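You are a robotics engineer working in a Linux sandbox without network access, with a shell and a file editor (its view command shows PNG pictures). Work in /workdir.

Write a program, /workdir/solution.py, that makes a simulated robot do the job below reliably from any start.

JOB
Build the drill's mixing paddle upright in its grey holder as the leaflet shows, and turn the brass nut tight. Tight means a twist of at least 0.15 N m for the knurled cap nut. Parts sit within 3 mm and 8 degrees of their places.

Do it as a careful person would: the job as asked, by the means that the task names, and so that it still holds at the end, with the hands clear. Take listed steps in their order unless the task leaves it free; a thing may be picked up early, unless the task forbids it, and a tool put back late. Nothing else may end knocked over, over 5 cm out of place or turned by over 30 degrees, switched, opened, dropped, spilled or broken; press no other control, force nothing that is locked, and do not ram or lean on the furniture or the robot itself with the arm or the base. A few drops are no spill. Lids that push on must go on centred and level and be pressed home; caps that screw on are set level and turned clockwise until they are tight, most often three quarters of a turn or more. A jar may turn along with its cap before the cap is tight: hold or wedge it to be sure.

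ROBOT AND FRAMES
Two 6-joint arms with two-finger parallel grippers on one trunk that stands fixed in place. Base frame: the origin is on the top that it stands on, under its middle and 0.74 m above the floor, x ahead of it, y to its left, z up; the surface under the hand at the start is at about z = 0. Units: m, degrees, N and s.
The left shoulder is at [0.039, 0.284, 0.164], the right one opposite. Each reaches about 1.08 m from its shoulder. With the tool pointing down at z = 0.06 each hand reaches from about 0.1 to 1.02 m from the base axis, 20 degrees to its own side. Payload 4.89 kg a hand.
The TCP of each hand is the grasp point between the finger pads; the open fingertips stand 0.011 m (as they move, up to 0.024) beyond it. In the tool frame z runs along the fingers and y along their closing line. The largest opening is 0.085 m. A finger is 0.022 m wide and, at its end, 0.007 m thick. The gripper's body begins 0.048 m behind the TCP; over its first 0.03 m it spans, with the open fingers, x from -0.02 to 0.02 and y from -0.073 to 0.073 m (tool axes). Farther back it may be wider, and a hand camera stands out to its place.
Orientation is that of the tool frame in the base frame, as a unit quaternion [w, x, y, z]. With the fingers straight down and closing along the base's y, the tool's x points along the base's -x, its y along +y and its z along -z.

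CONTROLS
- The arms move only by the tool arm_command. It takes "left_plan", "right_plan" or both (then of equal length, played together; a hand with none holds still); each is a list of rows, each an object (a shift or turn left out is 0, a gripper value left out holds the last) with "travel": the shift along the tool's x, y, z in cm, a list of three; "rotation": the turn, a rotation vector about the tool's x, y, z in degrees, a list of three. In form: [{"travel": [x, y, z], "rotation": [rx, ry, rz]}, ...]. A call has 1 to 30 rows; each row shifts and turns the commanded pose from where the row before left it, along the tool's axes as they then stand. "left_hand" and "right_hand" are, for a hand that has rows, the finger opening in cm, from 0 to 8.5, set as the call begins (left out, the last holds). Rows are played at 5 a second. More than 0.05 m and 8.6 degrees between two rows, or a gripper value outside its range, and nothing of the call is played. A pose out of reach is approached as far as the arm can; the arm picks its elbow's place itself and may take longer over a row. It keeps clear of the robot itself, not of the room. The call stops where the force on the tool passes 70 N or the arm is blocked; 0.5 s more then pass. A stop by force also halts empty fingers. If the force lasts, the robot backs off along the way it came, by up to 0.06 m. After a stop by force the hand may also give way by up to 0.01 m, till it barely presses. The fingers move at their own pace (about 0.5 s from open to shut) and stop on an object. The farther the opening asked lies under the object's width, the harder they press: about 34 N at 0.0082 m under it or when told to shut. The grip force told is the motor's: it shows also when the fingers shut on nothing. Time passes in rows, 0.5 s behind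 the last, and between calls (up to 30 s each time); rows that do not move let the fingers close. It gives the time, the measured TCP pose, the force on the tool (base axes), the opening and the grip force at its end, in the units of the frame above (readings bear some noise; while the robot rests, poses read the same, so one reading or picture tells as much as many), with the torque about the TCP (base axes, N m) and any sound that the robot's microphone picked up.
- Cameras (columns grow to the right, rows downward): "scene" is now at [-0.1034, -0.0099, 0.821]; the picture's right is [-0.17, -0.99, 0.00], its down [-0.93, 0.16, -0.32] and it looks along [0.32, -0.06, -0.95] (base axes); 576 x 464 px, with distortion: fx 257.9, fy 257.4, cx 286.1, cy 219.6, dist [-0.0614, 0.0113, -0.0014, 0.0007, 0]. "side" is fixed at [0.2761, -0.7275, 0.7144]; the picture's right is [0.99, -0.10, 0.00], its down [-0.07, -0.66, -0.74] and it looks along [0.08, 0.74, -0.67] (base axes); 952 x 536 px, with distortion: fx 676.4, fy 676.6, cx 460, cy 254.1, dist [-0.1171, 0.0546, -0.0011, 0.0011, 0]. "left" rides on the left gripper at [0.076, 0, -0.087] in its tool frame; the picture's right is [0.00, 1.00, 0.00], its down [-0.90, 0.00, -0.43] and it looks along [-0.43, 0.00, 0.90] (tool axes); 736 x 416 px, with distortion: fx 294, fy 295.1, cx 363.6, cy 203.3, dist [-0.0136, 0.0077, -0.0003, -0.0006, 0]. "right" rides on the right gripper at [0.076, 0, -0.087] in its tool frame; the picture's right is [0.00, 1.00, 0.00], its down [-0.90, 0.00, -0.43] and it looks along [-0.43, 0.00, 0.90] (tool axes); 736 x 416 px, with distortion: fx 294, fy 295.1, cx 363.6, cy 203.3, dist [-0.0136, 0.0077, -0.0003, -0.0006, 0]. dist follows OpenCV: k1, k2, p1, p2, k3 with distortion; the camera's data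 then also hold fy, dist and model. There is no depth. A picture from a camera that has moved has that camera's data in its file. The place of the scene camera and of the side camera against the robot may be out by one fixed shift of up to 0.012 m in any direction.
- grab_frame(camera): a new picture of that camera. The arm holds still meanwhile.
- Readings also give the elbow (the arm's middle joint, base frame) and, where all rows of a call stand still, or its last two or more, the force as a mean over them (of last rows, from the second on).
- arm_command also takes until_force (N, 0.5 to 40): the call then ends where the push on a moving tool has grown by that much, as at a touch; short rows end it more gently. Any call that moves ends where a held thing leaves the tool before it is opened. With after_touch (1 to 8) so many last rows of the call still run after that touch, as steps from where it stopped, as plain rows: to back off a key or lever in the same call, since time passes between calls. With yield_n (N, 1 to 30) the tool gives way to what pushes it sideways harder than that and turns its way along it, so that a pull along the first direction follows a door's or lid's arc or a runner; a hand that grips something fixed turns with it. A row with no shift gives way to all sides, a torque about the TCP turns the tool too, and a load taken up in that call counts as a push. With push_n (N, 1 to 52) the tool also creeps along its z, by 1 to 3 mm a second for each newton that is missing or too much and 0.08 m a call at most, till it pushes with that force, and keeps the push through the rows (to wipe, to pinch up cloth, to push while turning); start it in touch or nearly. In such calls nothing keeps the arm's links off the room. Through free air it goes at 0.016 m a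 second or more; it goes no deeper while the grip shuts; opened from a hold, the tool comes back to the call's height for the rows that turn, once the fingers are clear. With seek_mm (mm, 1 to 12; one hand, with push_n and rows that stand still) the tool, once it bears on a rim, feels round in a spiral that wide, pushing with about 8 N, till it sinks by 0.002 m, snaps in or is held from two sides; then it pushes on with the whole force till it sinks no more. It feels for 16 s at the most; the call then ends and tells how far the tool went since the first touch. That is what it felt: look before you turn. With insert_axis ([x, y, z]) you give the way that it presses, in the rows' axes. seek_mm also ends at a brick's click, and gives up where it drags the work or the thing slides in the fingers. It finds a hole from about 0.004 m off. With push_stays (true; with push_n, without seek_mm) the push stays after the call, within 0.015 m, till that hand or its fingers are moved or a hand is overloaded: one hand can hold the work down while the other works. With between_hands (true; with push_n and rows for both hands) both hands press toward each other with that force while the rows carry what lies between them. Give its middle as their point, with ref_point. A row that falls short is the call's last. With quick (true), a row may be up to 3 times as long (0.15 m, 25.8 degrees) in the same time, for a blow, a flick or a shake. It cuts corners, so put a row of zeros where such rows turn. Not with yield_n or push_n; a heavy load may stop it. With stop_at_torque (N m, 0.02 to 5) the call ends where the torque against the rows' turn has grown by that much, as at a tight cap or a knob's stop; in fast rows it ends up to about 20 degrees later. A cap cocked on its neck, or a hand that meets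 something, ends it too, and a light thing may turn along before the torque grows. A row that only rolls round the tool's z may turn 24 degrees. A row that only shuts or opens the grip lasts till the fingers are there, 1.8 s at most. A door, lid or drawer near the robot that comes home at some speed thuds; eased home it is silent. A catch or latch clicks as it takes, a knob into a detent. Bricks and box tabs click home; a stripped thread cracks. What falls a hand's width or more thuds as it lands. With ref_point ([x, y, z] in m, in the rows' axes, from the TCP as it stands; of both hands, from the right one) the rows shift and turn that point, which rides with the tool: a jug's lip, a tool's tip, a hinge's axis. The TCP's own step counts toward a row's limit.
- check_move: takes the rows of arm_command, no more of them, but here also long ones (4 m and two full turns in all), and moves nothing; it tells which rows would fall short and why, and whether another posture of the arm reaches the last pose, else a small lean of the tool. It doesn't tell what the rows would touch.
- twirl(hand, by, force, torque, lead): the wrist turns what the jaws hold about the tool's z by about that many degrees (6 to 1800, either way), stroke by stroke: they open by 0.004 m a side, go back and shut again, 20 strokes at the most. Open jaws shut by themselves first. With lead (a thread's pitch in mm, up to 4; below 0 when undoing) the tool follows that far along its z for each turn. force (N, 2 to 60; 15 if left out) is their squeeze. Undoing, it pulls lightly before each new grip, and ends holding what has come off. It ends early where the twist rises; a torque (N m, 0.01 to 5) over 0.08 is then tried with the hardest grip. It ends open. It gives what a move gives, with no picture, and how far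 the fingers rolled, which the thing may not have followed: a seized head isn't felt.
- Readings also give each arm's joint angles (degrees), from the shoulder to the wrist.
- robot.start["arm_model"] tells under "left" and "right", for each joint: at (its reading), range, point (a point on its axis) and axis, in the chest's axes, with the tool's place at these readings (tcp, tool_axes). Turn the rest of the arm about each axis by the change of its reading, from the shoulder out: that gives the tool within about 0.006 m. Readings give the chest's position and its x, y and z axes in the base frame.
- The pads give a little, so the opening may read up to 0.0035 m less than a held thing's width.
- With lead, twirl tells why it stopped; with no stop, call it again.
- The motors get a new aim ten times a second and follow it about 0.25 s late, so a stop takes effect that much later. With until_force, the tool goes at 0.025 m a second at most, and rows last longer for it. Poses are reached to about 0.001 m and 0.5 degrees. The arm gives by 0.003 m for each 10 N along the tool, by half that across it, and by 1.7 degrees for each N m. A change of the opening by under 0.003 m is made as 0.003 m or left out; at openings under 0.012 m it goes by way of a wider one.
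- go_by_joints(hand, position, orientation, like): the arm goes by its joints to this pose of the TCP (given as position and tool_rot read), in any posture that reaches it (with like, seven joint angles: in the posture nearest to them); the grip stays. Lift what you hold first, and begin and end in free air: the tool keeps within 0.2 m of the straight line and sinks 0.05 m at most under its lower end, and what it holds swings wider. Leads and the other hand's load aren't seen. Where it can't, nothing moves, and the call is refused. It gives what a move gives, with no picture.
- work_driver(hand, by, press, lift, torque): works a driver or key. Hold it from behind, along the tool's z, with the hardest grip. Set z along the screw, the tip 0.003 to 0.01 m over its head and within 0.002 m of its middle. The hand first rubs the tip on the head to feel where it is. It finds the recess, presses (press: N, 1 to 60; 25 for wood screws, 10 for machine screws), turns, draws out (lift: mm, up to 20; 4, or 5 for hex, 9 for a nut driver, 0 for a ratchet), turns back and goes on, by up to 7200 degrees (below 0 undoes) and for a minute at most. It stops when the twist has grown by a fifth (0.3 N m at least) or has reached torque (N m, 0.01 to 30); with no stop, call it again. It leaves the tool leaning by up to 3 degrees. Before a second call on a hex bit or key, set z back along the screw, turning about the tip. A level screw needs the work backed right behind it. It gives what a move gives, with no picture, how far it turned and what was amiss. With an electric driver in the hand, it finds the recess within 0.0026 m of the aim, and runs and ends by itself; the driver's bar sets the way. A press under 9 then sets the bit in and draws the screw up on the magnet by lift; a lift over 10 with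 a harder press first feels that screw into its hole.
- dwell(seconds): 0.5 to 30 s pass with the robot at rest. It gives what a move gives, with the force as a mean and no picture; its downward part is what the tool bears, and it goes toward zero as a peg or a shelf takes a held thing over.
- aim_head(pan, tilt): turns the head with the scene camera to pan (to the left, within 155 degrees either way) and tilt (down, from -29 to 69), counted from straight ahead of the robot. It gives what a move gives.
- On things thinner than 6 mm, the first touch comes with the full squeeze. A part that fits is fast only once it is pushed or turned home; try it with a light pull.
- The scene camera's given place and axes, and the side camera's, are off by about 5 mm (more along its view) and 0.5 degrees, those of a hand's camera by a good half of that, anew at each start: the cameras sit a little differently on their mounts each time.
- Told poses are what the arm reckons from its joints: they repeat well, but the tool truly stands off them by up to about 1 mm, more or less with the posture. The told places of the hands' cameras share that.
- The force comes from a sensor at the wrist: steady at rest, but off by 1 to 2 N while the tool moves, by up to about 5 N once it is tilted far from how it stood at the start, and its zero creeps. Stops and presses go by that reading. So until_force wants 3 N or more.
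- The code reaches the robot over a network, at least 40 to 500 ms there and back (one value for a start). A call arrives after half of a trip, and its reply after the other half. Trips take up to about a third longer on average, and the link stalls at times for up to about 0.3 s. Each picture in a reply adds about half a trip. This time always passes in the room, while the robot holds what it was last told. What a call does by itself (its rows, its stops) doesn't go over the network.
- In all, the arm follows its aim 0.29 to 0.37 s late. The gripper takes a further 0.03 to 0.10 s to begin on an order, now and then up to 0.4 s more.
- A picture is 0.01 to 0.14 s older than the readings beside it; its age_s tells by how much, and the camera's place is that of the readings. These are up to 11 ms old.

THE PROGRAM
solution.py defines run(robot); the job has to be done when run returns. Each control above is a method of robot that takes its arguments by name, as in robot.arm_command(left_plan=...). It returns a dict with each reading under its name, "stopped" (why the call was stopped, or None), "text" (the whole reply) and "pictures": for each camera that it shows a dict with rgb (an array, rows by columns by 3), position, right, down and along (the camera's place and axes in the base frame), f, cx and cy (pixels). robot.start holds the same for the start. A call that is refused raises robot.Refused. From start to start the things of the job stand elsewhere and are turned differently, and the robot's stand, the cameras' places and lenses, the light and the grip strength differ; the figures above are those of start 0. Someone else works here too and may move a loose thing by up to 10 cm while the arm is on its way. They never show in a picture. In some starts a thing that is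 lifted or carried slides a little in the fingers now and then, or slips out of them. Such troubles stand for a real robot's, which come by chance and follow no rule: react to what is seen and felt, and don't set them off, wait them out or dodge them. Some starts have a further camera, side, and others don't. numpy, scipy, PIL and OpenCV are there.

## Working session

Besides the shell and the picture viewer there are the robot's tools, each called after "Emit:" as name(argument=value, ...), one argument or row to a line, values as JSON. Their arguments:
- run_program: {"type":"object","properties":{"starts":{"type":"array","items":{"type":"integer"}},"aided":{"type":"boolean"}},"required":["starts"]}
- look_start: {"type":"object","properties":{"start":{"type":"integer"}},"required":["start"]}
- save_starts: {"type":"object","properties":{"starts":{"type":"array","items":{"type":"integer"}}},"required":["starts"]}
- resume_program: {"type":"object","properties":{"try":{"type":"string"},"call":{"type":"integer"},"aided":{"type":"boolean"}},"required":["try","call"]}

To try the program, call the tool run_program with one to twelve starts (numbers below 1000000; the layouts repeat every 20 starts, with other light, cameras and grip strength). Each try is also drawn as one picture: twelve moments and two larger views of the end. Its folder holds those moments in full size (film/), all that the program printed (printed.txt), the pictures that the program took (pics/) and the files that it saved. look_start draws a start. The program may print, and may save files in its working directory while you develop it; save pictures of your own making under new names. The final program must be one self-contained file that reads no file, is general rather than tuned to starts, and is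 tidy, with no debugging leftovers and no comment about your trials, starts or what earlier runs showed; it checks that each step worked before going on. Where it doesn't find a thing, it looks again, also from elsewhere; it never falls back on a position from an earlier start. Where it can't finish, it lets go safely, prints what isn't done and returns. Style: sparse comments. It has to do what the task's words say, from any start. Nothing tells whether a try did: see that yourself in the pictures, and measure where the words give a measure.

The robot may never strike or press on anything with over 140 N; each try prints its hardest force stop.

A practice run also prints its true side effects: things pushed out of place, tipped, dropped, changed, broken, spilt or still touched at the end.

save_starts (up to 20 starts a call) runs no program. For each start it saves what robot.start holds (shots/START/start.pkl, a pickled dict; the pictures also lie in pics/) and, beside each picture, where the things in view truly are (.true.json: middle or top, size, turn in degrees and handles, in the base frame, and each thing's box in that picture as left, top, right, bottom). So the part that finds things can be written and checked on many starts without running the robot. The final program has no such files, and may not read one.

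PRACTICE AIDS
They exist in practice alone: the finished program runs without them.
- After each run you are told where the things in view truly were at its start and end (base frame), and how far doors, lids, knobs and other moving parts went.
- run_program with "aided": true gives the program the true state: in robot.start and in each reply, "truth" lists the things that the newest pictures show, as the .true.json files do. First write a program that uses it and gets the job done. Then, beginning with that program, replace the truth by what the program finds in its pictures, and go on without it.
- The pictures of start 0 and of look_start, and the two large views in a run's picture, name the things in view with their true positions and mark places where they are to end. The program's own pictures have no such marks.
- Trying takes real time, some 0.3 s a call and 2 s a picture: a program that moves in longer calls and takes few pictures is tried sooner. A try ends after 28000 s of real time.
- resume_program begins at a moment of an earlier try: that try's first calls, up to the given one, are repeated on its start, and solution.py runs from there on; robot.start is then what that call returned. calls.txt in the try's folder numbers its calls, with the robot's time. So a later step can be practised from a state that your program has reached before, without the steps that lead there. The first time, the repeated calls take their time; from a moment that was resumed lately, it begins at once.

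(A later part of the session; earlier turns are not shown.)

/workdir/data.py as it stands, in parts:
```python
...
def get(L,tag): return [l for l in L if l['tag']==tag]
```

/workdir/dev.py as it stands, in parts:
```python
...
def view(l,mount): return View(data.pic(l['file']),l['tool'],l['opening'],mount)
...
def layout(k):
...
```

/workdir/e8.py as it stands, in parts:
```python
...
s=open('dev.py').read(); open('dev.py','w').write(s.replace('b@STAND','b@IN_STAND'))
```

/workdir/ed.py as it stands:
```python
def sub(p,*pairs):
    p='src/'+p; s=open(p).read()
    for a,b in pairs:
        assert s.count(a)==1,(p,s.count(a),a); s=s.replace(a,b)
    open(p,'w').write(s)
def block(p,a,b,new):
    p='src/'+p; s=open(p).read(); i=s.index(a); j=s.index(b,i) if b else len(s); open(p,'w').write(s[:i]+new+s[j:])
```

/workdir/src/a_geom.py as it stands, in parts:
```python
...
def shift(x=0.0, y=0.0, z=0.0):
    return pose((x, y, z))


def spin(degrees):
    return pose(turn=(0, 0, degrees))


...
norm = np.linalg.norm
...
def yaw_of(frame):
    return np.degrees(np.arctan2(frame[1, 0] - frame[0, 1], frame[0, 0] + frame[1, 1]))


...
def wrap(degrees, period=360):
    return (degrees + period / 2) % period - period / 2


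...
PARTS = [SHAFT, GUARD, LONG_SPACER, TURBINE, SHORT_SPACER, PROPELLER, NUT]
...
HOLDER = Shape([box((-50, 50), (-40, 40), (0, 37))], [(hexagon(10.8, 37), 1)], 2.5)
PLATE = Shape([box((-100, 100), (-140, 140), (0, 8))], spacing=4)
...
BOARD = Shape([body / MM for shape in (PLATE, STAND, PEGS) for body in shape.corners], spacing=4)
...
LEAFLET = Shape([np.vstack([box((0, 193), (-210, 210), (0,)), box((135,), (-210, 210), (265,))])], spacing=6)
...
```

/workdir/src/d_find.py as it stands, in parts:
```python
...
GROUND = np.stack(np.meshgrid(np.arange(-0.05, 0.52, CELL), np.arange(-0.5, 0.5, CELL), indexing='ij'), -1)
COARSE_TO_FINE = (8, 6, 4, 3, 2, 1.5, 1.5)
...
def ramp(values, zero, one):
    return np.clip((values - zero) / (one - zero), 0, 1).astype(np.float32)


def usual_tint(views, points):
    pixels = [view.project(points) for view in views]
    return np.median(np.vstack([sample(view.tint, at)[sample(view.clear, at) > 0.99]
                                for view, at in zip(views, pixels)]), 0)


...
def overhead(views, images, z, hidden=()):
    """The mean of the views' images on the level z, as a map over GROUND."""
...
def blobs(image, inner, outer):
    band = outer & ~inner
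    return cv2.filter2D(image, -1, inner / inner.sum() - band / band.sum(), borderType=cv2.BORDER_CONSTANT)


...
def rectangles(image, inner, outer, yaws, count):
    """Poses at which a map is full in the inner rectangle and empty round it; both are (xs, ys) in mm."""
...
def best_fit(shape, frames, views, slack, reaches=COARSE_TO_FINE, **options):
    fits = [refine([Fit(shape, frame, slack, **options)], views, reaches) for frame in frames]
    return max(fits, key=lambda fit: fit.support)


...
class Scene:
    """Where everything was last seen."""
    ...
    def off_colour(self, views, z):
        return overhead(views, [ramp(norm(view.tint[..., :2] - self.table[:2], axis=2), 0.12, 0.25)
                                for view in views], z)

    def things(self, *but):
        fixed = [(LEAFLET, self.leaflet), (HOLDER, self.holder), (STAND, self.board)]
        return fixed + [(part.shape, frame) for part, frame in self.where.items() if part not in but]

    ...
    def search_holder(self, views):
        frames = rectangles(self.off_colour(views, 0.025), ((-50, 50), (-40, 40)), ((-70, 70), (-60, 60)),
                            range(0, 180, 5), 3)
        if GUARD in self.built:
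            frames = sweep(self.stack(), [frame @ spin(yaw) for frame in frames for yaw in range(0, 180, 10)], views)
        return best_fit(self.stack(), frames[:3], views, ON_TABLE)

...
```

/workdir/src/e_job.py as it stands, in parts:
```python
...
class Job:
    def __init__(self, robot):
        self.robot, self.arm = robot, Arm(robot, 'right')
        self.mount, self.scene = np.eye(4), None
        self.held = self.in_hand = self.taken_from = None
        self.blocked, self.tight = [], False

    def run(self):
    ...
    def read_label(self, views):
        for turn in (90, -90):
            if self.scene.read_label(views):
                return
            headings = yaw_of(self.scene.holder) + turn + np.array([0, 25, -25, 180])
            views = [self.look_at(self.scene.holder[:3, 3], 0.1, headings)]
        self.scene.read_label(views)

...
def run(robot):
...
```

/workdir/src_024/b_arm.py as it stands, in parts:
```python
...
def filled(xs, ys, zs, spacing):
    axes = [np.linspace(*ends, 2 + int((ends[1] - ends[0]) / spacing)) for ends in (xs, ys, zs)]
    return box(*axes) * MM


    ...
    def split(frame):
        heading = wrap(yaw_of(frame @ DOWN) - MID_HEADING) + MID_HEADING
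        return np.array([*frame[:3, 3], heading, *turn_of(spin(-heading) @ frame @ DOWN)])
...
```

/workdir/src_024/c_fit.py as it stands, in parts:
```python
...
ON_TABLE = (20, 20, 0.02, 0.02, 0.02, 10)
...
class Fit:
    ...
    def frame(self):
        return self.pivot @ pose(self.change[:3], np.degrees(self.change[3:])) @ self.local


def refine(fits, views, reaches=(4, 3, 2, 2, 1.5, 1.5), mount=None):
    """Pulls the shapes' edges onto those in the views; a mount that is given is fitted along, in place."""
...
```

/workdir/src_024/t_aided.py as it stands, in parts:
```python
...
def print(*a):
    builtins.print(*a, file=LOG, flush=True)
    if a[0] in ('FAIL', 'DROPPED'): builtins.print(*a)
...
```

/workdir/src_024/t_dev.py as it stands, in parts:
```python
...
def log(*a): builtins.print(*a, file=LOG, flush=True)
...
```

View /workdir/v/a.png

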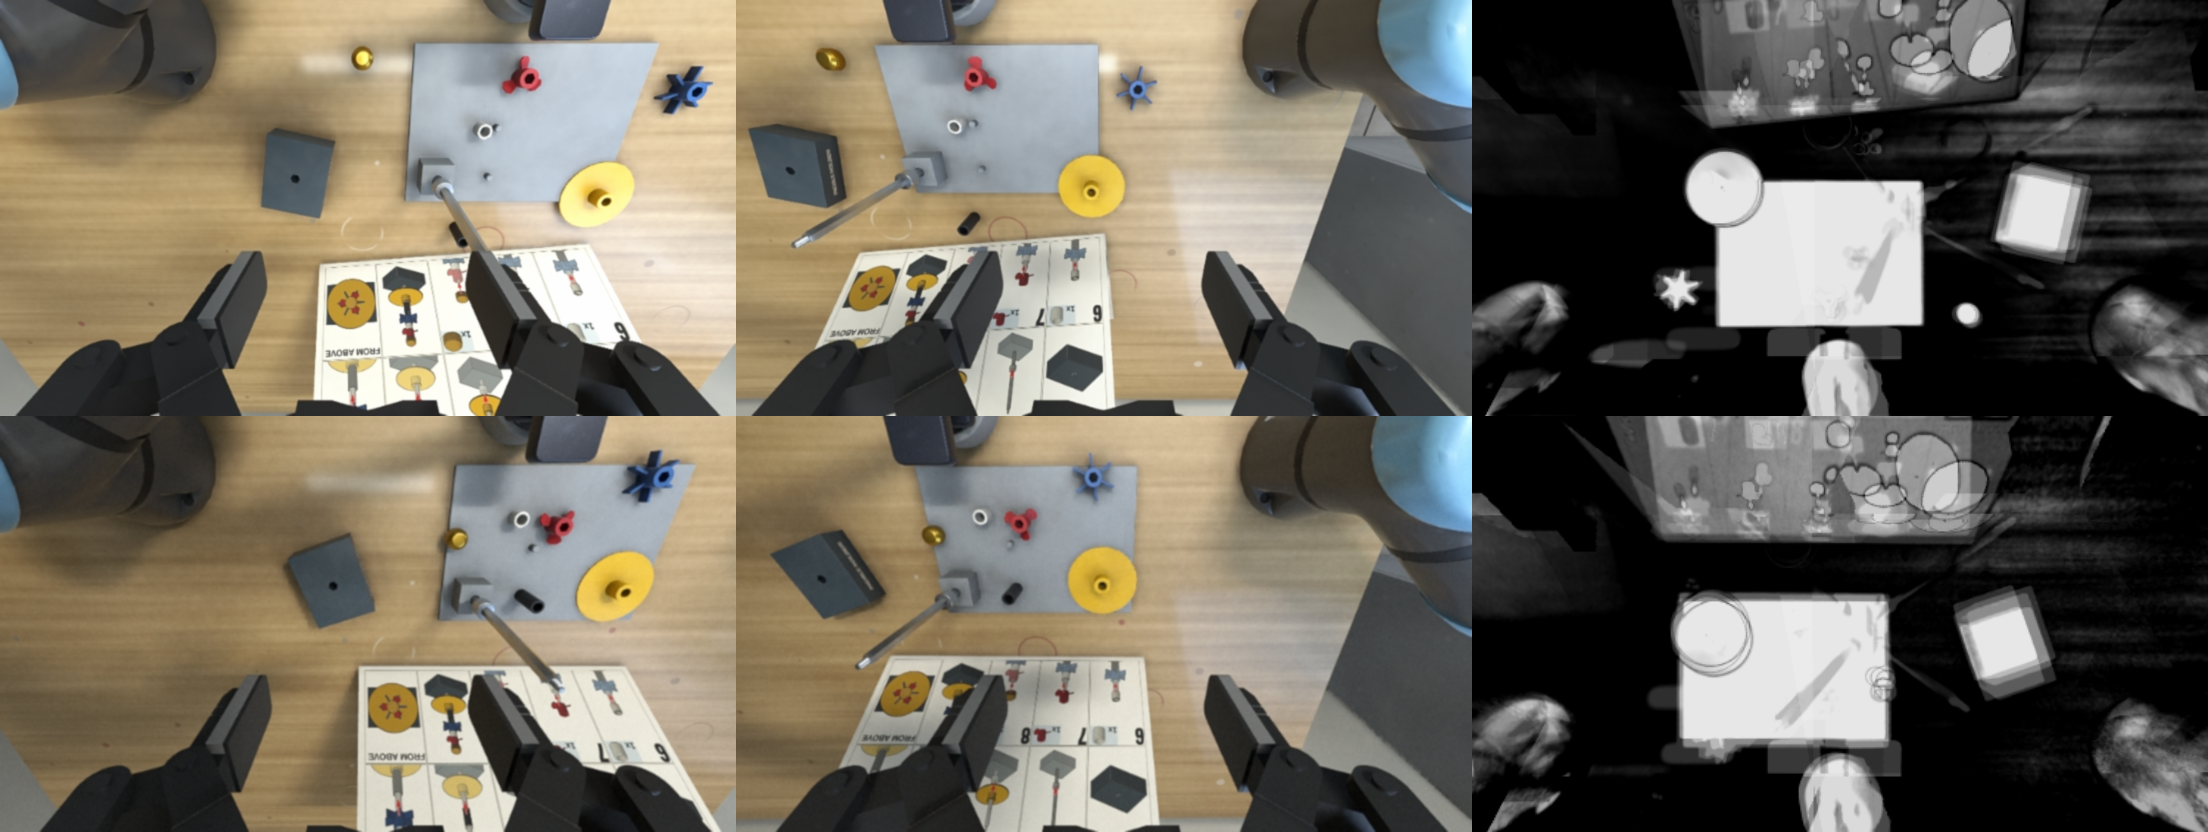

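```bash
cd /workdir && cat > t36.py <<'EOF'
from dev import *
import sys, glob, pickle
from multiprocessing import Pool
def surveys():
    best={}
    for f in sorted(glob.glob('runs/*/log.pkl')):
        d=f[:-8]
        if d<'runs/013' or d[5:8] in ('019','021','022'): continue
        best[int(d.split('start')[1])]=d
    return dict(sorted(best.items()))
def job(kd):
    k,d=kd; L=data.run(d); m=np.eye(4); V=[view(l,m) for l in L[:6]]; T=layout(k%20)
    rec=[]; old=best_fit; merits={}
    g=Scene.__init__.__globals__
    def bf(shape,frames,views,*a,**o):
        f=old(shape,frames,views,*a,**o)
        if shape in (BOARD,LEAFLET,HOLDER): rec.append((shape,f,f.support))
        return f
    g['best_fit']=bf; om=Scene.merit
    def merit(self,p,f,v):
        x=om(self,p,f,v); merits.setdefault(p,[]).append((x,norm((f.frame@shift(z=p.height)-T.where[p]@shift(z=p.height))[:2,3])<0.006)); return x
    Scene.merit=merit; t=time.time()
    try: s=Scene(V,m)
    except Failure: s=None
    g['best_fit']=old; Scene.merit=om
    out='%3d '%k+('tab %5.2f %5.2f %4.2f wh %5.2f %5.2f %4.2f '%(*s.table,*s.white) if s else 'FAIL ')
    for shape,tf in ((BOARD,T.board),(LEAFLET,T.leaflet),(HOLDER,T.holder)):
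        f=[r for r in rec if r[0] is shape][-1]; out+='| %.2f>%.2f %2.0f '%(f[2],f[1].support,norm((f[1].frame-tf)[:2,3])*1000)
    if s:
        out+='|'
        for p in PARTS[1:]:
            good=max([x for x,ok in merits.get(p,[]) if ok],default=0); bad=max([x for x,ok in merits.get(p,[]) if not ok],default=0)
            out+=' %.2f'%good+('/%.2f'%bad if bad>0.2 else '')
        lab=s.read_label(V); out+=' lab %d %d'%(lab,abs(wrap(yaw_of(s.holder)-yaw_of(T.holder)))<10)
    return out
if __name__=='__main__':
    S=surveys(); ks=[int(a) for a in sys.argv[1:]] or list(S)
    for o in Pool(2).imap(job,[(k,S[k]) for k in ks]): print(o,flush=True)
EOF
time OMP_NUM_THREADS=1 python3 t36.py
```

```text
  0 tab  0.16 -0.28 4.76 wh -0.01  0.01 4.91 | 0.25>0.48  0 | 0.59>0.59  3 | 0.26>0.80  0 | 0.71 0.67 0.60 0.75 0.70 0.69 lab 1 1
  1 tab  0.17 -0.26 4.94 wh  0.00  0.02 5.09 | 0.37>0.46  1 | 0.48>0.48  3 | 0.61>0.83  1 | 0.72 0.70 0.66 0.74 0.74 0.67 lab 1 1
  2 tab  0.13 -0.27 4.82 wh -0.04  0.03 4.97 | 0.41>0.51  1 | 0.51>0.51  3 | 0.52>0.75  2 | 0.69 0.56 0.55 0.69 0.64 0.64 lab 1 1
  3 tab  0.17 -0.31 4.92 wh  0.00 -0.03 5.08 | 0.32>0.47  0 | 0.35>0.35  3 | 0.44>0.77  0 | 0.69 0.66 0.63 0.71 0.69 0.65 lab 1 1
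  4 tab  0.18 -0.30 4.92 wh  0.01 -0.03 5.07 | 0.42>0.45  0 | 0.39>0.39  3 | 0.64>0.77  0 | 0.60 0.59 0.58 0.65 0.62 0.68 lab 1 1
  5 tab  0.14 -0.23 5.15 wh -0.03  0.04 5.30 | 0.32>0.46  1 | 0.68>0.68  2 | 0.50>0.77  1 | 0.67 0.60 0.51 0.63 0.68 0.69 lab 1 1
  6 tab  0.17 -0.29 4.96 wh  0.01 -0.01 5.10 | 0.37>0.49  1 | 0.41>0.41  2 | 0.43>0.73  1 | 0.68 0.62 0.64 0.70 0.70 0.60 lab 1 1
  7 tab  0.11 -0.25 4.83 wh -0.06  0.04 5.04 | 0.29>0.51  1 | 0.61>0.61  2 | 0.44>0.83  0 | 0.74 0.66 0.64 0.73 0.68 0.69 lab 1 1
  8 tab  0.16 -0.23 4.92 wh -0.01  0.05 5.08 | 0.33>0.49  2 | 0.51>0.51  4 | 0.49>0.81  1 | 0.59 0.61 0.60 0.71 0.61 0.67 lab 1 1
  9 tab  0.17 -0.28 4.81 wh -0.00  0.00 4.99 | 0.33>0.51  1 | 0.38>0.38 10 | 0.39>0.79  0 | 0.73 0.64 0.66 0.74 0.70 0.66 lab 1 1
 10 tab  0.20 -0.30 4.85 wh  0.03 -0.01 5.01 | 0.44>0.50  1 | 0.58>0.58  3 | 0.68>0.83  1 | 0.74 0.70 0.65 0.75 0.73 0.73 lab 1 1
 11 tab  0.21 -0.33 4.93 wh  0.04 -0.06 5.08 | 0.26>0.45  1 | 0.56>0.56  5 | 0.41>0.77  1 | 0.68 0.56 0.60 0.66 0.67 0.63 lab 1 1
 12 tab  0.16 -0.33 4.90 wh -0.01 -0.03 5.06 | 0.28>0.50  1 | 0.48>0.48  3 | 0.43>0.78  1 | 0.74 0.68 0.66 0.75 0.72 0.73 lab 1 1
 13 tab  0.17 -0.27 4.98 wh  0.02 -0.00 5.10 | 0.41>0.50  1 | 0.55>0.55  3 | 0.66>0.77  0 | 0.64 0.63 0.49 0.64 0.66 0.68 lab 1 1
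 14 tab  0.20 -0.34 5.01 wh  0.03 -0.05 5.14 | 0.45>0.51  1 | 0.43>0.43  4 | 0.55>0.83  1 | 0.72 0.69 0.70 0.77 0.73 0.70 lab 1 1
 15 tab  0.14 -0.25 5.24 wh  0.01 -0.02 5.40 | 0.39>0.49  1 | 0.54>0.54  2 | 0.51>0.75  1 | 0.61 0.57 0.53 0.57 0.69 0.63 lab 1 1
 16 tab  0.13 -0.27 4.99 wh -0.03  0.00 5.16 | 0.37>0.46  1 | 0.37>0.37  2 | 0.40>0.80  1 | 0.67 0.60 0.60 0.66 0.64 0.67 lab 1 1
 17 tab  0.18 -0.28 4.84 wh  0.02 -0.01 5.03 | 0.30>0.46  1 | 0.66>0.66  0 | 0.45>0.75  1 | 0.69 0.60 0.58 0.70 0.68 0.69 lab 1 1
 18 tab  0.21 -0.33 4.85 wh  0.04 -0.03 4.95 | 0.31>0.53  1 | 0.50>0.50  3 | 0.49>0.77  1 | 0.68 0.67 0.65 0.73 0.73 0.70 lab 1 1
 19 tab  0.17 -0.27 4.92 wh  0.02 -0.00 5.18 | 0.35>0.52  2 | 0.43>0.43  2 | 0.40>0.84  2 | 0.69 0.68 0.57 0.72 0.67 0.66 lab 1 1
 20 tab  0.16 -0.32 4.89 wh -0.01 -0.02 5.04 | 0.28>0.46  1 | 0.58>0.58  6 | 0.39>0.77  1 | 0.74 0.68 0.63 0.73 0.72 0.68 lab 1 1
 21 tab  0.15 -0.26 4.93 wh -0.01  0.01 5.09 | 0.23>0.46  1 | 0.49>0.49  4 | 0.25>0.83  0 | 0.69 0.67 0.62 0.73 0.72 0.65 lab 1 1
 22 tab  0.20 -0.33 4.76 wh  0.04 -0.06 4.90 | 0.26>0.49  1 | 0.31>0.31  2 | 0.35>0.72  1 | 0.69 0.53 0.55 0.59 0.65 0.58 lab 1 1
 23 tab  0.14 -0.24 4.89 wh -0.03  0.04 5.07 | 0.33>0.50  0 | 0.55>0.55  1 | 0.50>0.81  1 | 0.73 0.71 0.66 0.78 0.70 0.68 lab 1 1
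 24 tab  0.19 -0.24 4.91 wh  0.04  0.04 5.08 | 0.50>0.53  0 | 0.44>0.44  4 | 0.63>0.79  0 | 0.68 0.69 0.66 0.74 0.70 0.70 lab 1 1
 25 tab  0.15 -0.31 4.99 wh -0.01 -0.03 5.15 | 0.32>0.48  1 | 0.49>0.49  5 | 0.44>0.77  1 | 0.69 0.58 0.53 0.62 0.69 0.68 lab 1 1
 26 tab  0.19 -0.30 4.93 wh  0.02 -0.01 5.09 | 0.25>0.46  1 | 0.53>0.53  1 | 0.38>0.74  1 | 0.70 0.59 0.61 0.64 0.68 0.60 lab 1 1
 27 tab  0.15 -0.30 4.94 wh -0.01 -0.02 5.11 | 0.29>0.50  1 | 0.51>0.51  1 | 0.45>0.82  1 | 0.71 0.62 0.61 0.67 0.65 0.68 lab 1 1
 28 tab  0.14 -0.30 4.88 wh -0.03 -0.02 5.02 | 0.31>0.53  2 | 0.49>0.49  4 | 0.36>0.82  1 | 0.68 0.72 0.68 0.78 0.71 0.74 lab 1 1
 29 tab  0.11 -0.22 5.08 wh -0.05  0.05 5.25 | 0.28>0.45  1 | 0.40>0.40  2 | 0.33>0.73  1 | 0.69 0.52 0.53 0.53 0.63 0.63 lab 1 1
 30 tab  0.16 -0.26 5.02 wh  0.00  0.02 5.18 | 0.40>0.41  1 | 0.42>0.42  1 | 0.68>0.78  0 | 0.64 0.55 0.51 0.59 0.61 0.63 lab 1 1
 31 tab  0.12 -0.25 4.79 wh -0.04  0.01 4.94 | 0.31>0.46  1 | 0.43>0.43  1 | 0.42>0.76  0 | 0.70 0.56 0.61 0.66 0.68 0.63 lab 1 1
 32 tab  0.12 -0.20 4.86 wh -0.05  0.09 5.02 | 0.32>0.43  0 | 0.54>0.54  0 | 0.51>0.73  1 | 0.68 0.53/0.21 0.57 0.60 0.66 0.65 lab 1 1
 33 tab  0.18 -0.25 4.81 wh  0.05 -0.01 5.09 | 0.39>0.50  1 | 0.65>0.65  1 | 0.61>0.76  0 | 0.68 0.62 0.61 0.70 0.71 0.67 lab 1 1
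 34 tab  0.17 -0.30 4.74 wh  0.00 -0.02 4.93 | 0.28>0.47  2 | 0.40>0.40  2 | 0.43>0.78  0 | 0.64 0.59 0.55 0.61 0.63 0.61 lab 1 1
 35 FAIL | 0.41>0.54  2 | 0.11>0.11 292 | 0.46>0.81  2 
 36 tab  0.18 -0.26 5.11 wh  0.02  0.01 5.28 | 0.32>0.48  0 | 0.41>0.41  2 | 0.39>0.84  1 | 0.57 0.68 0.62 0.73 0.66 0.74 lab 1 1
 37 tab  0.17 -0.29 4.77 wh  0.00 -0.00 4.97 | 0.40>0.51  2 | 0.65>0.65  2 | 0.45>0.74  2 | 0.69 0.64 0.63 0.72 0.70 0.69 lab 1 1
 38 tab  0.21 -0.35 4.91 wh  0.05 -0.06 5.18 | 0.37>0.51  0 | 0.52>0.52  1 | 0.51>0.82  0 | 0.65 0.61 0.56 0.67 0.66 0.68 lab 1 1
 39 tab  0.15 -0.23 4.95 wh -0.01  0.03 5.11 | 0.36>0.48  1 | 0.62>0.62  3 | 0.42>0.84  0 | 0.70 0.68 0.61 0.75 0.68 0.70 lab 1 1
 40 FAIL | 0.22>0.45  1 | 0.14>0.14 273 | 0.40>0.77  1 
 41 tab  0.20 -0.28 4.89 wh  0.05 -0.02 5.05 | 0.34>0.49  1 | 0.56>0.56  2 | 0.37>0.85  1 | 0.73 0.75 0.69 0.80 0.76 0.68 lab 1 1
 42 tab  0.23 -0.34 4.80 wh  0.06 -0.05 4.93 | 0.44>0.58  1 | 0.66>0.66  2 | 0.64>0.80  1 | 0.72 0.64 0.62 0.69 0.71 0.68 lab 1 1
 43 tab  0.13 -0.25 4.98 wh -0.04  0.02 5.12 | 0.41>0.47  1 | 0.45>0.45  1 | 0.48>0.76  0 | 0.67 0.63 0.59 0.72 0.66 0.66 lab 1 1
 44 tab  0.13 -0.28 4.85 wh -0.03 -0.00 5.00 | 0.30>0.47  1 | 0.44>0.44  3 | 0.38>0.75  1 | 0.66 0.59 0.60 0.68 0.64 0.65 lab 1 1
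 45 tab  0.14 -0.29 4.97 wh -0.03  0.01 5.10 | 0.24>0.50  1 | 0.50>0.50  6 | 0.39>0.76  1 | 0.70 0.67 0.60 0.73 0.73 0.71 lab 1 1
 46 tab  0.15 -0.25 4.94 wh -0.01  0.01 5.09 | 0.27>0.51  1 | 0.60>0.60  4 | 0.36>0.73  1 | 0.72 0.67 0.68 0.76 0.73 0.64 lab 1 1
real	1m42.461s
user	3m20.755s
sys	0m1.486s
```

```bash
cd /workdir && cat > e9.py <<'EOF'
from ed import *
block('d_find.py','        [frame] = rectangles(low','        if board.support <','''        frames = rectangles(low, ((-100, 100), (-140, 140)), ((-115, 115), (-155, 155)), range(0, 180, 3), 2)
        board = best_fit(BOARD, [frame @ spin(turn) for frame in frames for turn in (0, 180)], views, ON_TABLE)
        holder = self.search_holder(views)
        refine([board, holder], views, COARSE_TO_FINE, mount)
        low[norm(GROUND - board.frame[:2, 3], axis=2) < 0.15] = 0
        frames = rectangles(low, ((0, 30), (-210, 210)), ((-20, 30), (-260, 260)), range(-45, 46, 2), 4)
        leaflet = best_fit(LEAFLET, frames, views, ON_TABLE)
''')
EOF
python3 e9.py; time OMP_NUM_THREADS=1 python3 t36.py | awk -F'|' '{print substr($1,1,4) "|" $3 "|" $2 "|" $4}' | paste - -
```

```text
  0 | 0.48>0.48  2 | 0.25>0.48  0 | 0.26>0.80  0 	  1 | 0.46>0.46  0 | 0.37>0.46  1 | 0.61>0.83  1 
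  2 | 0.48>0.48  2 | 0.41>0.51  1 | 0.52>0.75  2 	  3 | 0.43>0.43  3 | 0.32>0.47  0 | 0.44>0.77  0 
  4 | 0.46>0.46  3 | 0.42>0.45  0 | 0.64>0.77  0 	  5 | 0.42>0.42  3 | 0.32>0.46  1 | 0.50>0.77  1 
  6 | 0.45>0.45  2 | 0.37>0.49  1 | 0.43>0.73  1 	  7 | 0.17>0.17 286 | 0.33>0.33 286 | 0.44>0.82  0 
  8 | 0.47>0.47  3 | 0.33>0.49  2 | 0.49>0.81  1 	  9 | 0.43>0.43  1 | 0.33>0.51  1 | 0.39>0.79  0 
 10 | 0.47>0.47  2 | 0.44>0.50  1 | 0.68>0.83  1 	 11 | 0.45>0.45  0 | 0.26>0.45  1 | 0.41>0.77  1 
 12 | 0.48>0.48  3 | 0.28>0.50  1 | 0.43>0.78  1 	 13 | 0.48>0.48  2 | 0.41>0.50  1 | 0.66>0.77  0 
 14 | 0.48>0.48  3 | 0.45>0.51  1 | 0.55>0.83  1 	 15 | 0.40>0.40  1 | 0.39>0.49  1 | 0.51>0.75  1 
 16 | 0.46>0.46  1 | 0.37>0.46  1 | 0.40>0.80  1 	 17 | 0.46>0.46  1 | 0.30>0.46  1 | 0.45>0.75  1 
 18 | 0.46>0.46  3 | 0.31>0.53  1 | 0.49>0.77  1 	 19 | 0.46>0.46  3 | 0.35>0.52  2 | 0.40>0.84  2 
 20 | 0.48>0.48  1 | 0.28>0.46  1 | 0.39>0.77  1 	 21 | 0.46>0.46  1 | 0.23>0.46  1 | 0.25>0.83  0 
 22 | 0.47>0.47  1 | 0.26>0.49  1 | 0.35>0.72  1 	 23 | 0.49>0.49  3 | 0.33>0.50  0 | 0.50>0.81  1 
 24 | 0.54>0.54  4 | 0.50>0.53  0 | 0.63>0.79  0 	 25 | 0.52>0.52  2 | 0.32>0.48  1 | 0.44>0.77  1 
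 26 | 0.11>0.11 276 | 0.28>0.34 285 | 0.38>0.73  1 	 27 | 0.40>0.40  0 | 0.29>0.50  1 | 0.45>0.82  1 
 28 | 0.47>0.47  2 | 0.31>0.53  2 | 0.36>0.82  1 	 29 | 0.43>0.43  0 | 0.28>0.45  1 | 0.33>0.73  1 
 30 | 0.45>0.45  1 | 0.40>0.41  1 | 0.68>0.78  0 	 31 | 0.44>0.44  1 | 0.31>0.46  1 | 0.42>0.76  0 
 32 | 0.46>0.46  2 | 0.32>0.43  0 | 0.51>0.73  1 	 33 | 0.47>0.47  2 | 0.39>0.50  1 | 0.61>0.76  0 
 34 | 0.45>0.45  2 | 0.28>0.47  2 | 0.43>0.78  0 	 35 | 0.36>0.36 43 | 0.41>0.54  2 | 0.46>0.81  2 
 36 | 0.46>0.46  0 | 0.32>0.48  0 | 0.39>0.84  1 	 37 | 0.46>0.46  1 | 0.40>0.51  2 | 0.45>0.74  2 
 38 | 0.46>0.46  2 | 0.37>0.51  0 | 0.51>0.82  0 	 39 | 0.47>0.47  2 | 0.36>0.48  1 | 0.42>0.84  0 
 40 | 0.44>0.44  2 | 0.22>0.45  1 | 0.40>0.77  1 	 41 | 0.47>0.47  1 | 0.34>0.49  1 | 0.37>0.85  1 
 42 | 0.45>0.45  2 | 0.44>0.58  1 | 0.64>0.80  1 	 43 | 0.50>0.50 89 | 0.41>0.47  1 | 0.48>0.76  0 
 44 | 0.49>0.49  5 | 0.30>0.47  1 | 0.38>0.75  1 	 45 | 0.51>0.51  3 | 0.24>0.50  1 | 0.39>0.76  1 
 46 | 0.17>0.17 294 | 0.35>0.28 285 | 0.36>0.74  1 	
real	1m47.663s
user	3m29.675s
sys	0m1.097s
```

Emit:
save_starts(
  starts=[100,101,102,103,104,105,106,107,108,109,110,111,112,113,114,115,116,117,118,119],
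)

```text
shots/100: start.pkl, pics/000_scene.true.json, pics/000_right.true.json, pics/000_left.true.json, pics/000_side.true.json
shots/101: start.pkl, pics/000_scene.true.json, pics/000_right.true.json, pics/000_left.true.json, pics/000_side.true.json
shots/102: start.pkl, pics/000_scene.true.json, pics/000_right.true.json, pics/000_left.true.json, pics/000_side.true.json
shots/103: start.pkl, pics/000_scene.true.json, pics/000_right.true.json, pics/000_left.true.json, pics/000_side.true.json
shots/104: start.pkl, pics/000_scene.true.json, pics/000_right.true.json, pics/000_left.true.json, pics/000_side.true.json
shots/105: start.pkl, pics/000_scene.true.json, pics/000_right.true.json, pics/000_left.true.json, pics/000_side.true.json
shots/106: start.pkl, pics/000_scene.true.json, pics/000_right.true.json, pics/000_left.true.json, pics/000_side.true.json
shots/107: start.pkl, pics/000_scene.true.json, pics/000_right.true.json, pics/000_left.true.json, pics/000_side.true.json
shots/108: start.pkl, pics/000_scene.true.json, pics/000_right.true.json, pics/000_left.true.json, pics/000_side.true.json
shots/109: start.pkl, pics/000_scene.true.json, pics/000_right.true.json, pics/000_left.true.json, pics/000_side.true.json
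shots/110: start.pkl, pics/000_scene.true.json, pics/000_right.true.json, pics/000_left.true.json, pics/000_side.true.json
shots/111: start.pkl, pics/000_scene.true.json, pics/000_right.true.json, pics/000_left.true.json, pics/000_side.true.json
shots/112: start.pkl, pics/000_scene.true.json, pics/000_right.true.json, pics/000_left.true.json, pics/000_side.true.json
shots/113: start.pkl, pics/000_scene.true.json, pics/000_right.true.json, pics/000_left.true.json, pics/000_side.true.json
shots/114: start.pkl, pics/000_scene.true.json, pics/000_right.true.json, pics/000_left.true.json, pics/000_side.true.json
shots/115: start.pkl, pics/000_scene.true.json, pics/000_right.true.json, pics/000_left.true.json, pics/000_side.true.json
shots/116: start.pkl, pics/000_scene.true.json, pics/000_right.true.json, pics/000_left.true.json, pics/000_side.true.json
shots/117: start.pkl, pics/000_scene.true.json, pics/000_right.true.json, pics/000_left.true.json, pics/000_side.true.json
shots/118: start.pkl, pics/000_scene.true.json, pics/000_right.true.json, pics/000_left.true.json, pics/000_side.true.json
shots/119: start.pkl, pics/000_scene.true.json, pics/000_right.true.json, pics/000_left.true.json, pics/000_side.true.json
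```

```bash
cd /workdir && cat > e9.py <<'EOF'
from ed import *
block('d_find.py','        frames = rectangles(low, ((-100','        if board.support <','''        frames = rectangles(low, ((-100, 100), (-140, 140)), ((-115, 115), (-155, 155)), range(0, 180, 3), 1)
        plate, holder = best_fit(PLATE, frames, views, ON_TABLE), self.search_holder(views)
        refine([plate, holder], views, COARSE_TO_FINE, mount)
        board = best_fit(BOARD, [plate.frame, plate.frame @ spin(180)], views, ON_TABLE, (3, 2, 1.5))
        low[norm(GROUND - board.frame[:2, 3], axis=2) < 0.15] = 0
        frames = rectangles(low, ((0, 30), (-210, 210)), ((-20, 30), (-260, 260)), range(-45, 46, 2), 1)
        leaflet = best_fit(LEAFLET, frames, views, ON_TABLE)
''')
EOF
python3 e9.py; cat > t37.py <<'EOF'
from t36 import *
def job(kd):
    k,d=kd; L=data.run(d); m=np.eye(4); V=[view(l,m) for l in L[:6]]; T=layout(k%20)
    g=Scene.__init__.__globals__; op=peaks; P=[]; old=best_fit; B=[]
    def pk(scores,count,apart): P.append(scores); return op(scores,count,apart)
    def bf(shape,frames,views,*a,**o):
        if shape is BOARD: B.extend(sorted([old(shape,[f],views,*a,**o).support for f in frames])[::-1])
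        f=old(shape,frames,views,*a,**o)
        if shape is LEAFLET: B.append(f.support)
        return f
    g['peaks']=pk; g['best_fit']=bf; os_=Scene.search; Scene.search=lambda *a: None
    s=Scene(V,m); g['peaks']=op; g['best_fit']=old; Scene.search=os_
    def margin(sc,f,ax=slice(0,2)):
        far=norm((GROUND-f[:2,3])[...,ax],axis=2)>0.06; return sc[~far].max(),sc[far].max()
    return [k,*margin(P[0],T.board),*margin(P[1],T.holder),*margin(P[2],T.leaflet,slice(0,1)),*B,*[norm((a-b)[:2,3])*1000 for a,b in ((s.board,T.board),(s.holder,T.holder),(s.leaflet,T.leaflet))],abs(wrap(yaw_of(s.board)))]
if __name__=='__main__':
    S=surveys(); R=np.array(Pool(2).map(job,list(S.items())))
    for n,c in zip('k board other holder other leaf other b0 b180 leafsup eboard eholder eleaf yaw'.split(),R.T): print(n,np.percentile(c,(0,10,50,90,100)))
    print('diffs',[np.sort(R[:,i]-R[:,i+1])[:3] for i in (1,3,5,7)])
EOF
time OMP_NUM_THREADS=1 python3 t37.py
```

```text
k [ 0.   4.6 23.  41.4 46. ]
board [0.55 0.58 0.64 0.69 0.74]
other [0.43 0.46 0.48 0.53 0.55]
holder [0.67 0.7  0.73 0.78 0.82]
other [0.49 0.54 0.56 0.57 0.58]
leaf [0.33 0.65 0.74 0.78 0.81]
other [0.25 0.31 0.34 0.42 0.47]
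b0 [0.39 0.45 0.49 0.52 0.58]
b180 [0.29 0.31 0.35 0.38 0.41]
leafsup [0.3  0.42 0.46 0.49 0.53]
eboard [0.12 0.53 0.83 1.52 2.4 ]
eholder [0.18 0.34 0.74 1.44 2.42]
eleaf [0.17 0.51 1.89 3.24 9.21]
yaw [0.   0.04 0.11 0.29 0.4 ]
diffs [array([0.03, 0.06, 0.08]), array([0.12, 0.12, 0.12]), array([0.08, 0.15, 0.23]), array([0.1 , 0.1 , 0.11])]
real	0m52.875s
user	1m40.947s
sys	0m1.321s
```

```bash
cd /workdir && sed -i 's/borderType=cv2.BORDER_CONSTANT/borderType=cv2.BORDER_REPLICATE/' src/d_find.py && cat > t38.py <<'EOF'
from t36 import *
def job(kd):
    k,d=kd; L=data.run(d); m=np.eye(4); V=[view(l,m) for l in L[:6]]; T=layout(k%20)
    g=Scene.__init__.__globals__; op=peaks; P=[]
    def pk(scores,count,apart): P.append(scores); return op(scores,count,apart)
    g['peaks']=pk
    table=usual_tint(V, filled((0, 330), (-450, 450), (0, 0), 10))
    def margin(sc,f,ax=slice(0,2)):
        far=norm((GROUND-f[:2,3])[...,ax],axis=2)>0.06; return sc[~far].max(),sc[far].max()
    out=[]
    for lo,hi,w in ((0.12,0.25,0),(0.1,0.2,0),(0.08,0.18,0),(0.12,0.22,0.3),(0.12,0.22,0.5)):
        ims=[ramp(norm(np.dstack([v.tint[...,:2]-table[:2],w*np.maximum(v.tint[...,2]-table[2],0)]),axis=2),lo,hi) for v in V]
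        low=overhead(V,ims,0.004)
        rectangles(low, ((-100, 100), (-140, 140)), ((-115, 115), (-155, 155)), range(0, 180, 3), 1); out+=margin(P[-1],T.board)
        rectangles(overhead(V,ims,0.025), ((-50, 50), (-40, 40)), ((-70, 70), (-60, 60)), range(0, 180, 5), 1); out+=margin(P[-1],T.holder)
        low[norm(GROUND - T.board[:2, 3], axis=2) < 0.15] = 0
        f=rectangles(low, ((0, 30), (-210, 210)), ((-20, 30), (-260, 260)), range(-45, 46, 2), 1); out+=margin(P[-1],T.leaflet,slice(0,1)); out+=[norm((f[0]-T.leaflet)[:2,3])*1000,0]
    g['peaks']=op
    return out
if __name__=='__main__':
    S=surveys(); R=np.array(Pool(2).map(job,list(S.items()))).reshape(len(S),-1,4,2)
    for v in range(R.shape[1]): print(v,[np.percentile(R[:,v,j,0]-R[:,v,j,1],(0,10,50,100)) for j in range(4)])
EOF
time OMP_NUM_THREADS=1 python3 t38.py
```

```text
0 [array([0.08, 0.12, 0.18, 0.28]), array([0.16, 0.24, 0.31, 0.41]), array([0.1 , 0.28, 0.37, 0.48]), array([ 0.32,  0.74,  3.04, 13.72])]
1 [array([0.08, 0.1 , 0.17, 0.28]), array([0.11, 0.19, 0.26, 0.39]), array([0.14, 0.32, 0.39, 0.47]), array([ 0.32,  0.73,  2.83, 30.49])]
2 [array([0.06, 0.09, 0.15, 0.27]), array([0.01, 0.17, 0.25, 0.32]), array([0.15, 0.3 , 0.38, 0.47]), array([ 0.32,  0.59,  2.73, 22.51])]
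3 [array([0.08, 0.11, 0.17, 0.28]), array([0.16, 0.21, 0.29, 0.4 ]), array([0.19, 0.32, 0.39, 0.48]), array([ 0.32,  0.85,  2.77, 14.99])]
4 [array([0.08, 0.11, 0.17, 0.27]), array([0.17, 0.23, 0.3 , 0.41]), array([0.25, 0.31, 0.39, 0.48]), array([ 0.4 ,  1.01,  2.73, 10.63])]
real	3m17.997s
user	6m21.704s
sys	0m3.166s
```

```bash
cd /workdir && cat > e9.py <<'EOF'
from ed import *
block('d_find.py','    def off_colour(','    def things(','''    def off_colour(self, views, z):
        """A map of what differs from the table in colour, or is brighter; shadows do not count."""
        changes = [np.maximum(view.tint - self.table, (-9, -9, 0)) * (1, 1, 0.5) for view in views]
        return overhead(views, [ramp(norm(change, axis=2), 0.12, 0.22) for change in changes], z)

''')
EOF
python3 e9.py; OMP_NUM_THREADS=1 python3 t37.py
```

```text
k [ 0.   4.6 23.  41.4 46. ]
board [0.49 0.53 0.59 0.64 0.7 ]
other [0.37 0.39 0.41 0.46 0.48]
holder [0.66 0.69 0.73 0.77 0.81]
other [0.36 0.39 0.42 0.49 0.52]
leaf [0.56 0.74 0.77 0.8  0.82]
other [0.31 0.34 0.37 0.43 0.5 ]
b0 [0.39 0.45 0.49 0.52 0.58]
b180 [0.29 0.31 0.35 0.38 0.41]
leafsup [0.4  0.42 0.46 0.49 0.53]
eboard [0.12 0.53 0.83 1.52 2.41]
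eholder [0.18 0.34 0.74 1.44 2.42]
eleaf [0.18 0.51 1.89 3.22 4.71]
yaw [0.   0.04 0.11 0.29 0.4 ]
diffs [array([0.08, 0.09, 0.1 ]), array([0.17, 0.17, 0.2 ]), array([0.25, 0.27, 0.27]), array([0.1 , 0.1 , 0.11])]
```

Emit:
save_starts(
  starts=[120,121,122,123,124,125,126,127,128,129,130,131,132,133,134,135,136,137,138,139],
)

```text
shots/120: start.pkl, pics/000_scene.true.json, pics/000_right.true.json, pics/000_left.true.json, pics/000_side.true.json
shots/121: start.pkl, pics/000_scene.true.json, pics/000_right.true.json, pics/000_left.true.json, pics/000_side.true.json
shots/122: start.pkl, pics/000_scene.true.json, pics/000_right.true.json, pics/000_left.true.json, pics/000_side.true.json
shots/123: start.pkl, pics/000_scene.true.json, pics/000_right.true.json, pics/000_left.true.json, pics/000_side.true.json
shots/124: start.pkl, pics/000_scene.true.json, pics/000_right.true.json, pics/000_left.true.json, pics/000_side.true.json
shots/125: start.pkl, pics/000_scene.true.json, pics/000_right.true.json, pics/000_left.true.json, pics/000_side.true.json
shots/126: start.pkl, pics/000_scene.true.json, pics/000_right.true.json, pics/000_left.true.json, pics/000_side.true.json
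shots/127: start.pkl, pics/000_scene.true.json, pics/000_right.true.json, pics/000_left.true.json, pics/000_side.true.json
shots/128: start.pkl, pics/000_scene.true.json, pics/000_right.true.json, pics/000_left.true.json, pics/000_side.true.json
shots/129: start.pkl, pics/000_scene.true.json, pics/000_right.true.json, pics/000_left.true.json, pics/000_side.true.json
shots/130: start.pkl, pics/000_scene.true.json, pics/000_right.true.json, pics/000_left.true.json, pics/000_side.true.json
shots/131: start.pkl, pics/000_scene.true.json, pics/000_right.true.json, pics/000_left.true.json, pics/000_side.true.json
shots/132: start.pkl, pics/000_scene.true.json, pics/000_right.true.json, pics/000_left.true.json, pics/000_side.true.json
shots/133: start.pkl, pics/000_scene.true.json, pics/000_right.true.json, pics/000_left.true.json, pics/000_side.true.json
shots/134: start.pkl, pics/000_scene.true.json, pics/000_right.true.json, pics/000_left.true.json, pics/000_side.true.json
shots/135: start.pkl, pics/000_scene.true.json, pics/000_right.true.json, pics/000_left.true.json, pics/000_side.true.json
shots/136: start.pkl, pics/000_scene.true.json, pics/000_right.true.json, pics/000_left.true.json, pics/000_side.true.json
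shots/137: start.pkl, pics/000_scene.true.json, pics/000_right.true.json, pics/000_left.true.json, pics/000_side.true.json
shots/138: start.pkl, pics/000_scene.true.json, pics/000_right.true.json, pics/000_left.true.json, pics/000_side.true.json
shots/139: start.pkl, pics/000_scene.true.json, pics/000_right.true.json, pics/000_left.true.json, pics/000_side.true.json
```

Emit:
save_starts(
  starts=[140,141,142,143,144,145,146,147,148,149,150,151,152,153,154,155,156,157,158,159],
)

```text
shots/140: start.pkl, pics/000_scene.true.json, pics/000_right.true.json, pics/000_left.true.json, pics/000_side.true.json
shots/141: start.pkl, pics/000_scene.true.json, pics/000_right.true.json, pics/000_left.true.json, pics/000_side.true.json
shots/142: start.pkl, pics/000_scene.true.json, pics/000_right.true.json, pics/000_left.true.json, pics/000_side.true.json
shots/143: start.pkl, pics/000_scene.true.json, pics/000_right.true.json, pics/000_left.true.json, pics/000_side.true.json
shots/144: start.pkl, pics/000_scene.true.json, pics/000_right.true.json, pics/000_left.true.json, pics/000_side.true.json
shots/145: start.pkl, pics/000_scene.true.json, pics/000_right.true.json, pics/000_left.true.json, pics/000_side.true.json
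shots/146: start.pkl, pics/000_scene.true.json, pics/000_right.true.json, pics/000_left.true.json, pics/000_side.true.json
shots/147: start.pkl, pics/000_scene.true.json, pics/000_right.true.json, pics/000_left.true.json, pics/000_side.true.json
shots/148: start.pkl, pics/000_scene.true.json, pics/000_right.true.json, pics/000_left.true.json, pics/000_side.true.json
shots/149: start.pkl, pics/000_scene.true.json, pics/000_right.true.json, pics/000_left.true.json, pics/000_side.true.json
shots/150: start.pkl, pics/000_scene.true.json, pics/000_right.true.json, pics/000_left.true.json, pics/000_side.true.json
shots/151: start.pkl, pics/000_scene.true.json, pics/000_right.true.json, pics/000_left.true.json, pics/000_side.true.json
shots/152: start.pkl, pics/000_scene.true.json, pics/000_right.true.json, pics/000_left.true.json, pics/000_side.true.json
shots/153: start.pkl, pics/000_scene.true.json, pics/000_right.true.json, pics/000_left.true.json, pics/000_side.true.json
shots/154: start.pkl, pics/000_scene.true.json, pics/000_right.true.json, pics/000_left.true.json, pics/000_side.true.json
shots/155: start.pkl, pics/000_scene.true.json, pics/000_right.true.json, pics/000_left.true.json, pics/000_side.true.json
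shots/156: start.pkl, pics/000_scene.true.json, pics/000_right.true.json, pics/000_left.true.json, pics/000_side.true.json
shots/157: start.pkl, pics/000_scene.true.json, pics/000_right.true.json, pics/000_left.true.json, pics/000_side.true.json
shots/158: start.pkl, pics/000_scene.true.json, pics/000_right.true.json, pics/000_left.true.json, pics/000_side.true.json
shots/159: start.pkl, pics/000_scene.true.json, pics/000_right.true.json, pics/000_left.true.json, pics/000_side.true.json
```

Emit:
save_starts(
  starts=[160,161,162,163,164,165,166,167,168,169,170,171,172,173,174,175,176,177,178,179],
)

```text
shots/160: start.pkl, pics/000_scene.true.json, pics/000_right.true.json, pics/000_left.true.json, pics/000_side.true.json
shots/161: start.pkl, pics/000_scene.true.json, pics/000_right.true.json, pics/000_left.true.json, pics/000_side.true.json
shots/162: start.pkl, pics/000_scene.true.json, pics/000_right.true.json, pics/000_left.true.json, pics/000_side.true.json
shots/163: start.pkl, pics/000_scene.true.json, pics/000_right.true.json, pics/000_left.true.json, pics/000_side.true.json
shots/164: start.pkl, pics/000_scene.true.json, pics/000_right.true.json, pics/000_left.true.json, pics/000_side.true.json
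shots/165: start.pkl, pics/000_scene.true.json, pics/000_right.true.json, pics/000_left.true.json, pics/000_side.true.json
shots/166: start.pkl, pics/000_scene.true.json, pics/000_right.true.json, pics/000_left.true.json, pics/000_side.true.json
shots/167: start.pkl, pics/000_scene.true.json, pics/000_right.true.json, pics/000_left.true.json, pics/000_side.true.json
shots/168: start.pkl, pics/000_scene.true.json, pics/000_right.true.json, pics/000_left.true.json, pics/000_side.true.json
shots/169: start.pkl, pics/000_scene.true.json, pics/000_right.true.json, pics/000_left.true.json, pics/000_side.true.json
shots/170: start.pkl, pics/000_scene.true.json, pics/000_right.true.json, pics/000_left.true.json, pics/000_side.true.json
shots/171: start.pkl, pics/000_scene.true.json, pics/000_right.true.json, pics/000_left.true.json, pics/000_side.true.json
shots/172: start.pkl, pics/000_scene.true.json, pics/000_right.true.json, pics/000_left.true.json, pics/000_side.true.json
shots/173: start.pkl, pics/000_scene.true.json, pics/000_right.true.json, pics/000_left.true.json, pics/000_side.true.json
shots/174: start.pkl, pics/000_scene.true.json, pics/000_right.true.json, pics/000_left.true.json, pics/000_side.true.json
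shots/175: start.pkl, pics/000_scene.true.json, pics/000_right.true.json, pics/000_left.true.json, pics/000_side.true.json
shots/176: start.pkl, pics/000_scene.true.json, pics/000_right.true.json, pics/000_left.true.json, pics/000_side.true.json
shots/177: start.pkl, pics/000_scene.true.json, pics/000_right.true.json, pics/000_left.true.json, pics/000_side.true.json
shots/178: start.pkl, pics/000_scene.true.json, pics/000_right.true.json, pics/000_left.true.json, pics/000_side.true.json
shots/179: start.pkl, pics/000_scene.true.json, pics/000_right.true.json, pics/000_left.true.json, pics/000_side.true.json
```

Emit:
save_starts(
  starts=[180,181,182,183,184,185,186,187,188,189,190,191,192,193,194,195,196,197,198,199],
)

```text
shots/180: start.pkl, pics/000_scene.true.json, pics/000_right.true.json, pics/000_left.true.json, pics/000_side.true.json
shots/181: start.pkl, pics/000_scene.true.json, pics/000_right.true.json, pics/000_left.true.json, pics/000_side.true.json
shots/182: start.pkl, pics/000_scene.true.json, pics/000_right.true.json, pics/000_left.true.json, pics/000_side.true.json
shots/183: start.pkl, pics/000_scene.true.json, pics/000_right.true.json, pics/000_left.true.json, pics/000_side.true.json
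shots/184: start.pkl, pics/000_scene.true.json, pics/000_right.true.json, pics/000_left.true.json, pics/000_side.true.json
shots/185: start.pkl, pics/000_scene.true.json, pics/000_right.true.json, pics/000_left.true.json, pics/000_side.true.json
shots/186: start.pkl, pics/000_scene.true.json, pics/000_right.true.json, pics/000_left.true.json, pics/000_side.true.json
shots/187: start.pkl, pics/000_scene.true.json, pics/000_right.true.json, pics/000_left.true.json, pics/000_side.true.json
shots/188: start.pkl, pics/000_scene.true.json, pics/000_right.true.json, pics/000_left.true.json, pics/000_side.true.json
shots/189: start.pkl, pics/000_scene.true.json, pics/000_right.true.json, pics/000_left.true.json, pics/000_side.true.json
shots/190: start.pkl, pics/000_scene.true.json, pics/000_right.true.json, pics/000_left.true.json, pics/000_side.true.json
shots/191: start.pkl, pics/000_scene.true.json, pics/000_right.true.json, pics/000_left.true.json, pics/000_side.true.json
shots/192: start.pkl, pics/000_scene.true.json, pics/000_right.true.json, pics/000_left.true.json, pics/000_side.true.json
shots/193: start.pkl, pics/000_scene.true.json, pics/000_right.true.json, pics/000_left.true.json, pics/000_side.true.json
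shots/194: start.pkl, pics/000_scene.true.json, pics/000_right.true.json, pics/000_left.true.json, pics/000_side.true.json
shots/195: start.pkl, pics/000_scene.true.json, pics/000_right.true.json, pics/000_left.true.json, pics/000_side.true.json
shots/196: start.pkl, pics/000_scene.true.json, pics/000_right.true.json, pics/000_left.true.json, pics/000_side.true.json
shots/197: start.pkl, pics/000_scene.true.json, pics/000_right.true.json, pics/000_left.true.json, pics/000_side.true.json
shots/198: start.pkl, pics/000_scene.true.json, pics/000_right.true.json, pics/000_left.true.json, pics/000_side.true.json
shots/199: start.pkl, pics/000_scene.true.json, pics/000_right.true.json, pics/000_left.true.json, pics/000_side.true.json
```

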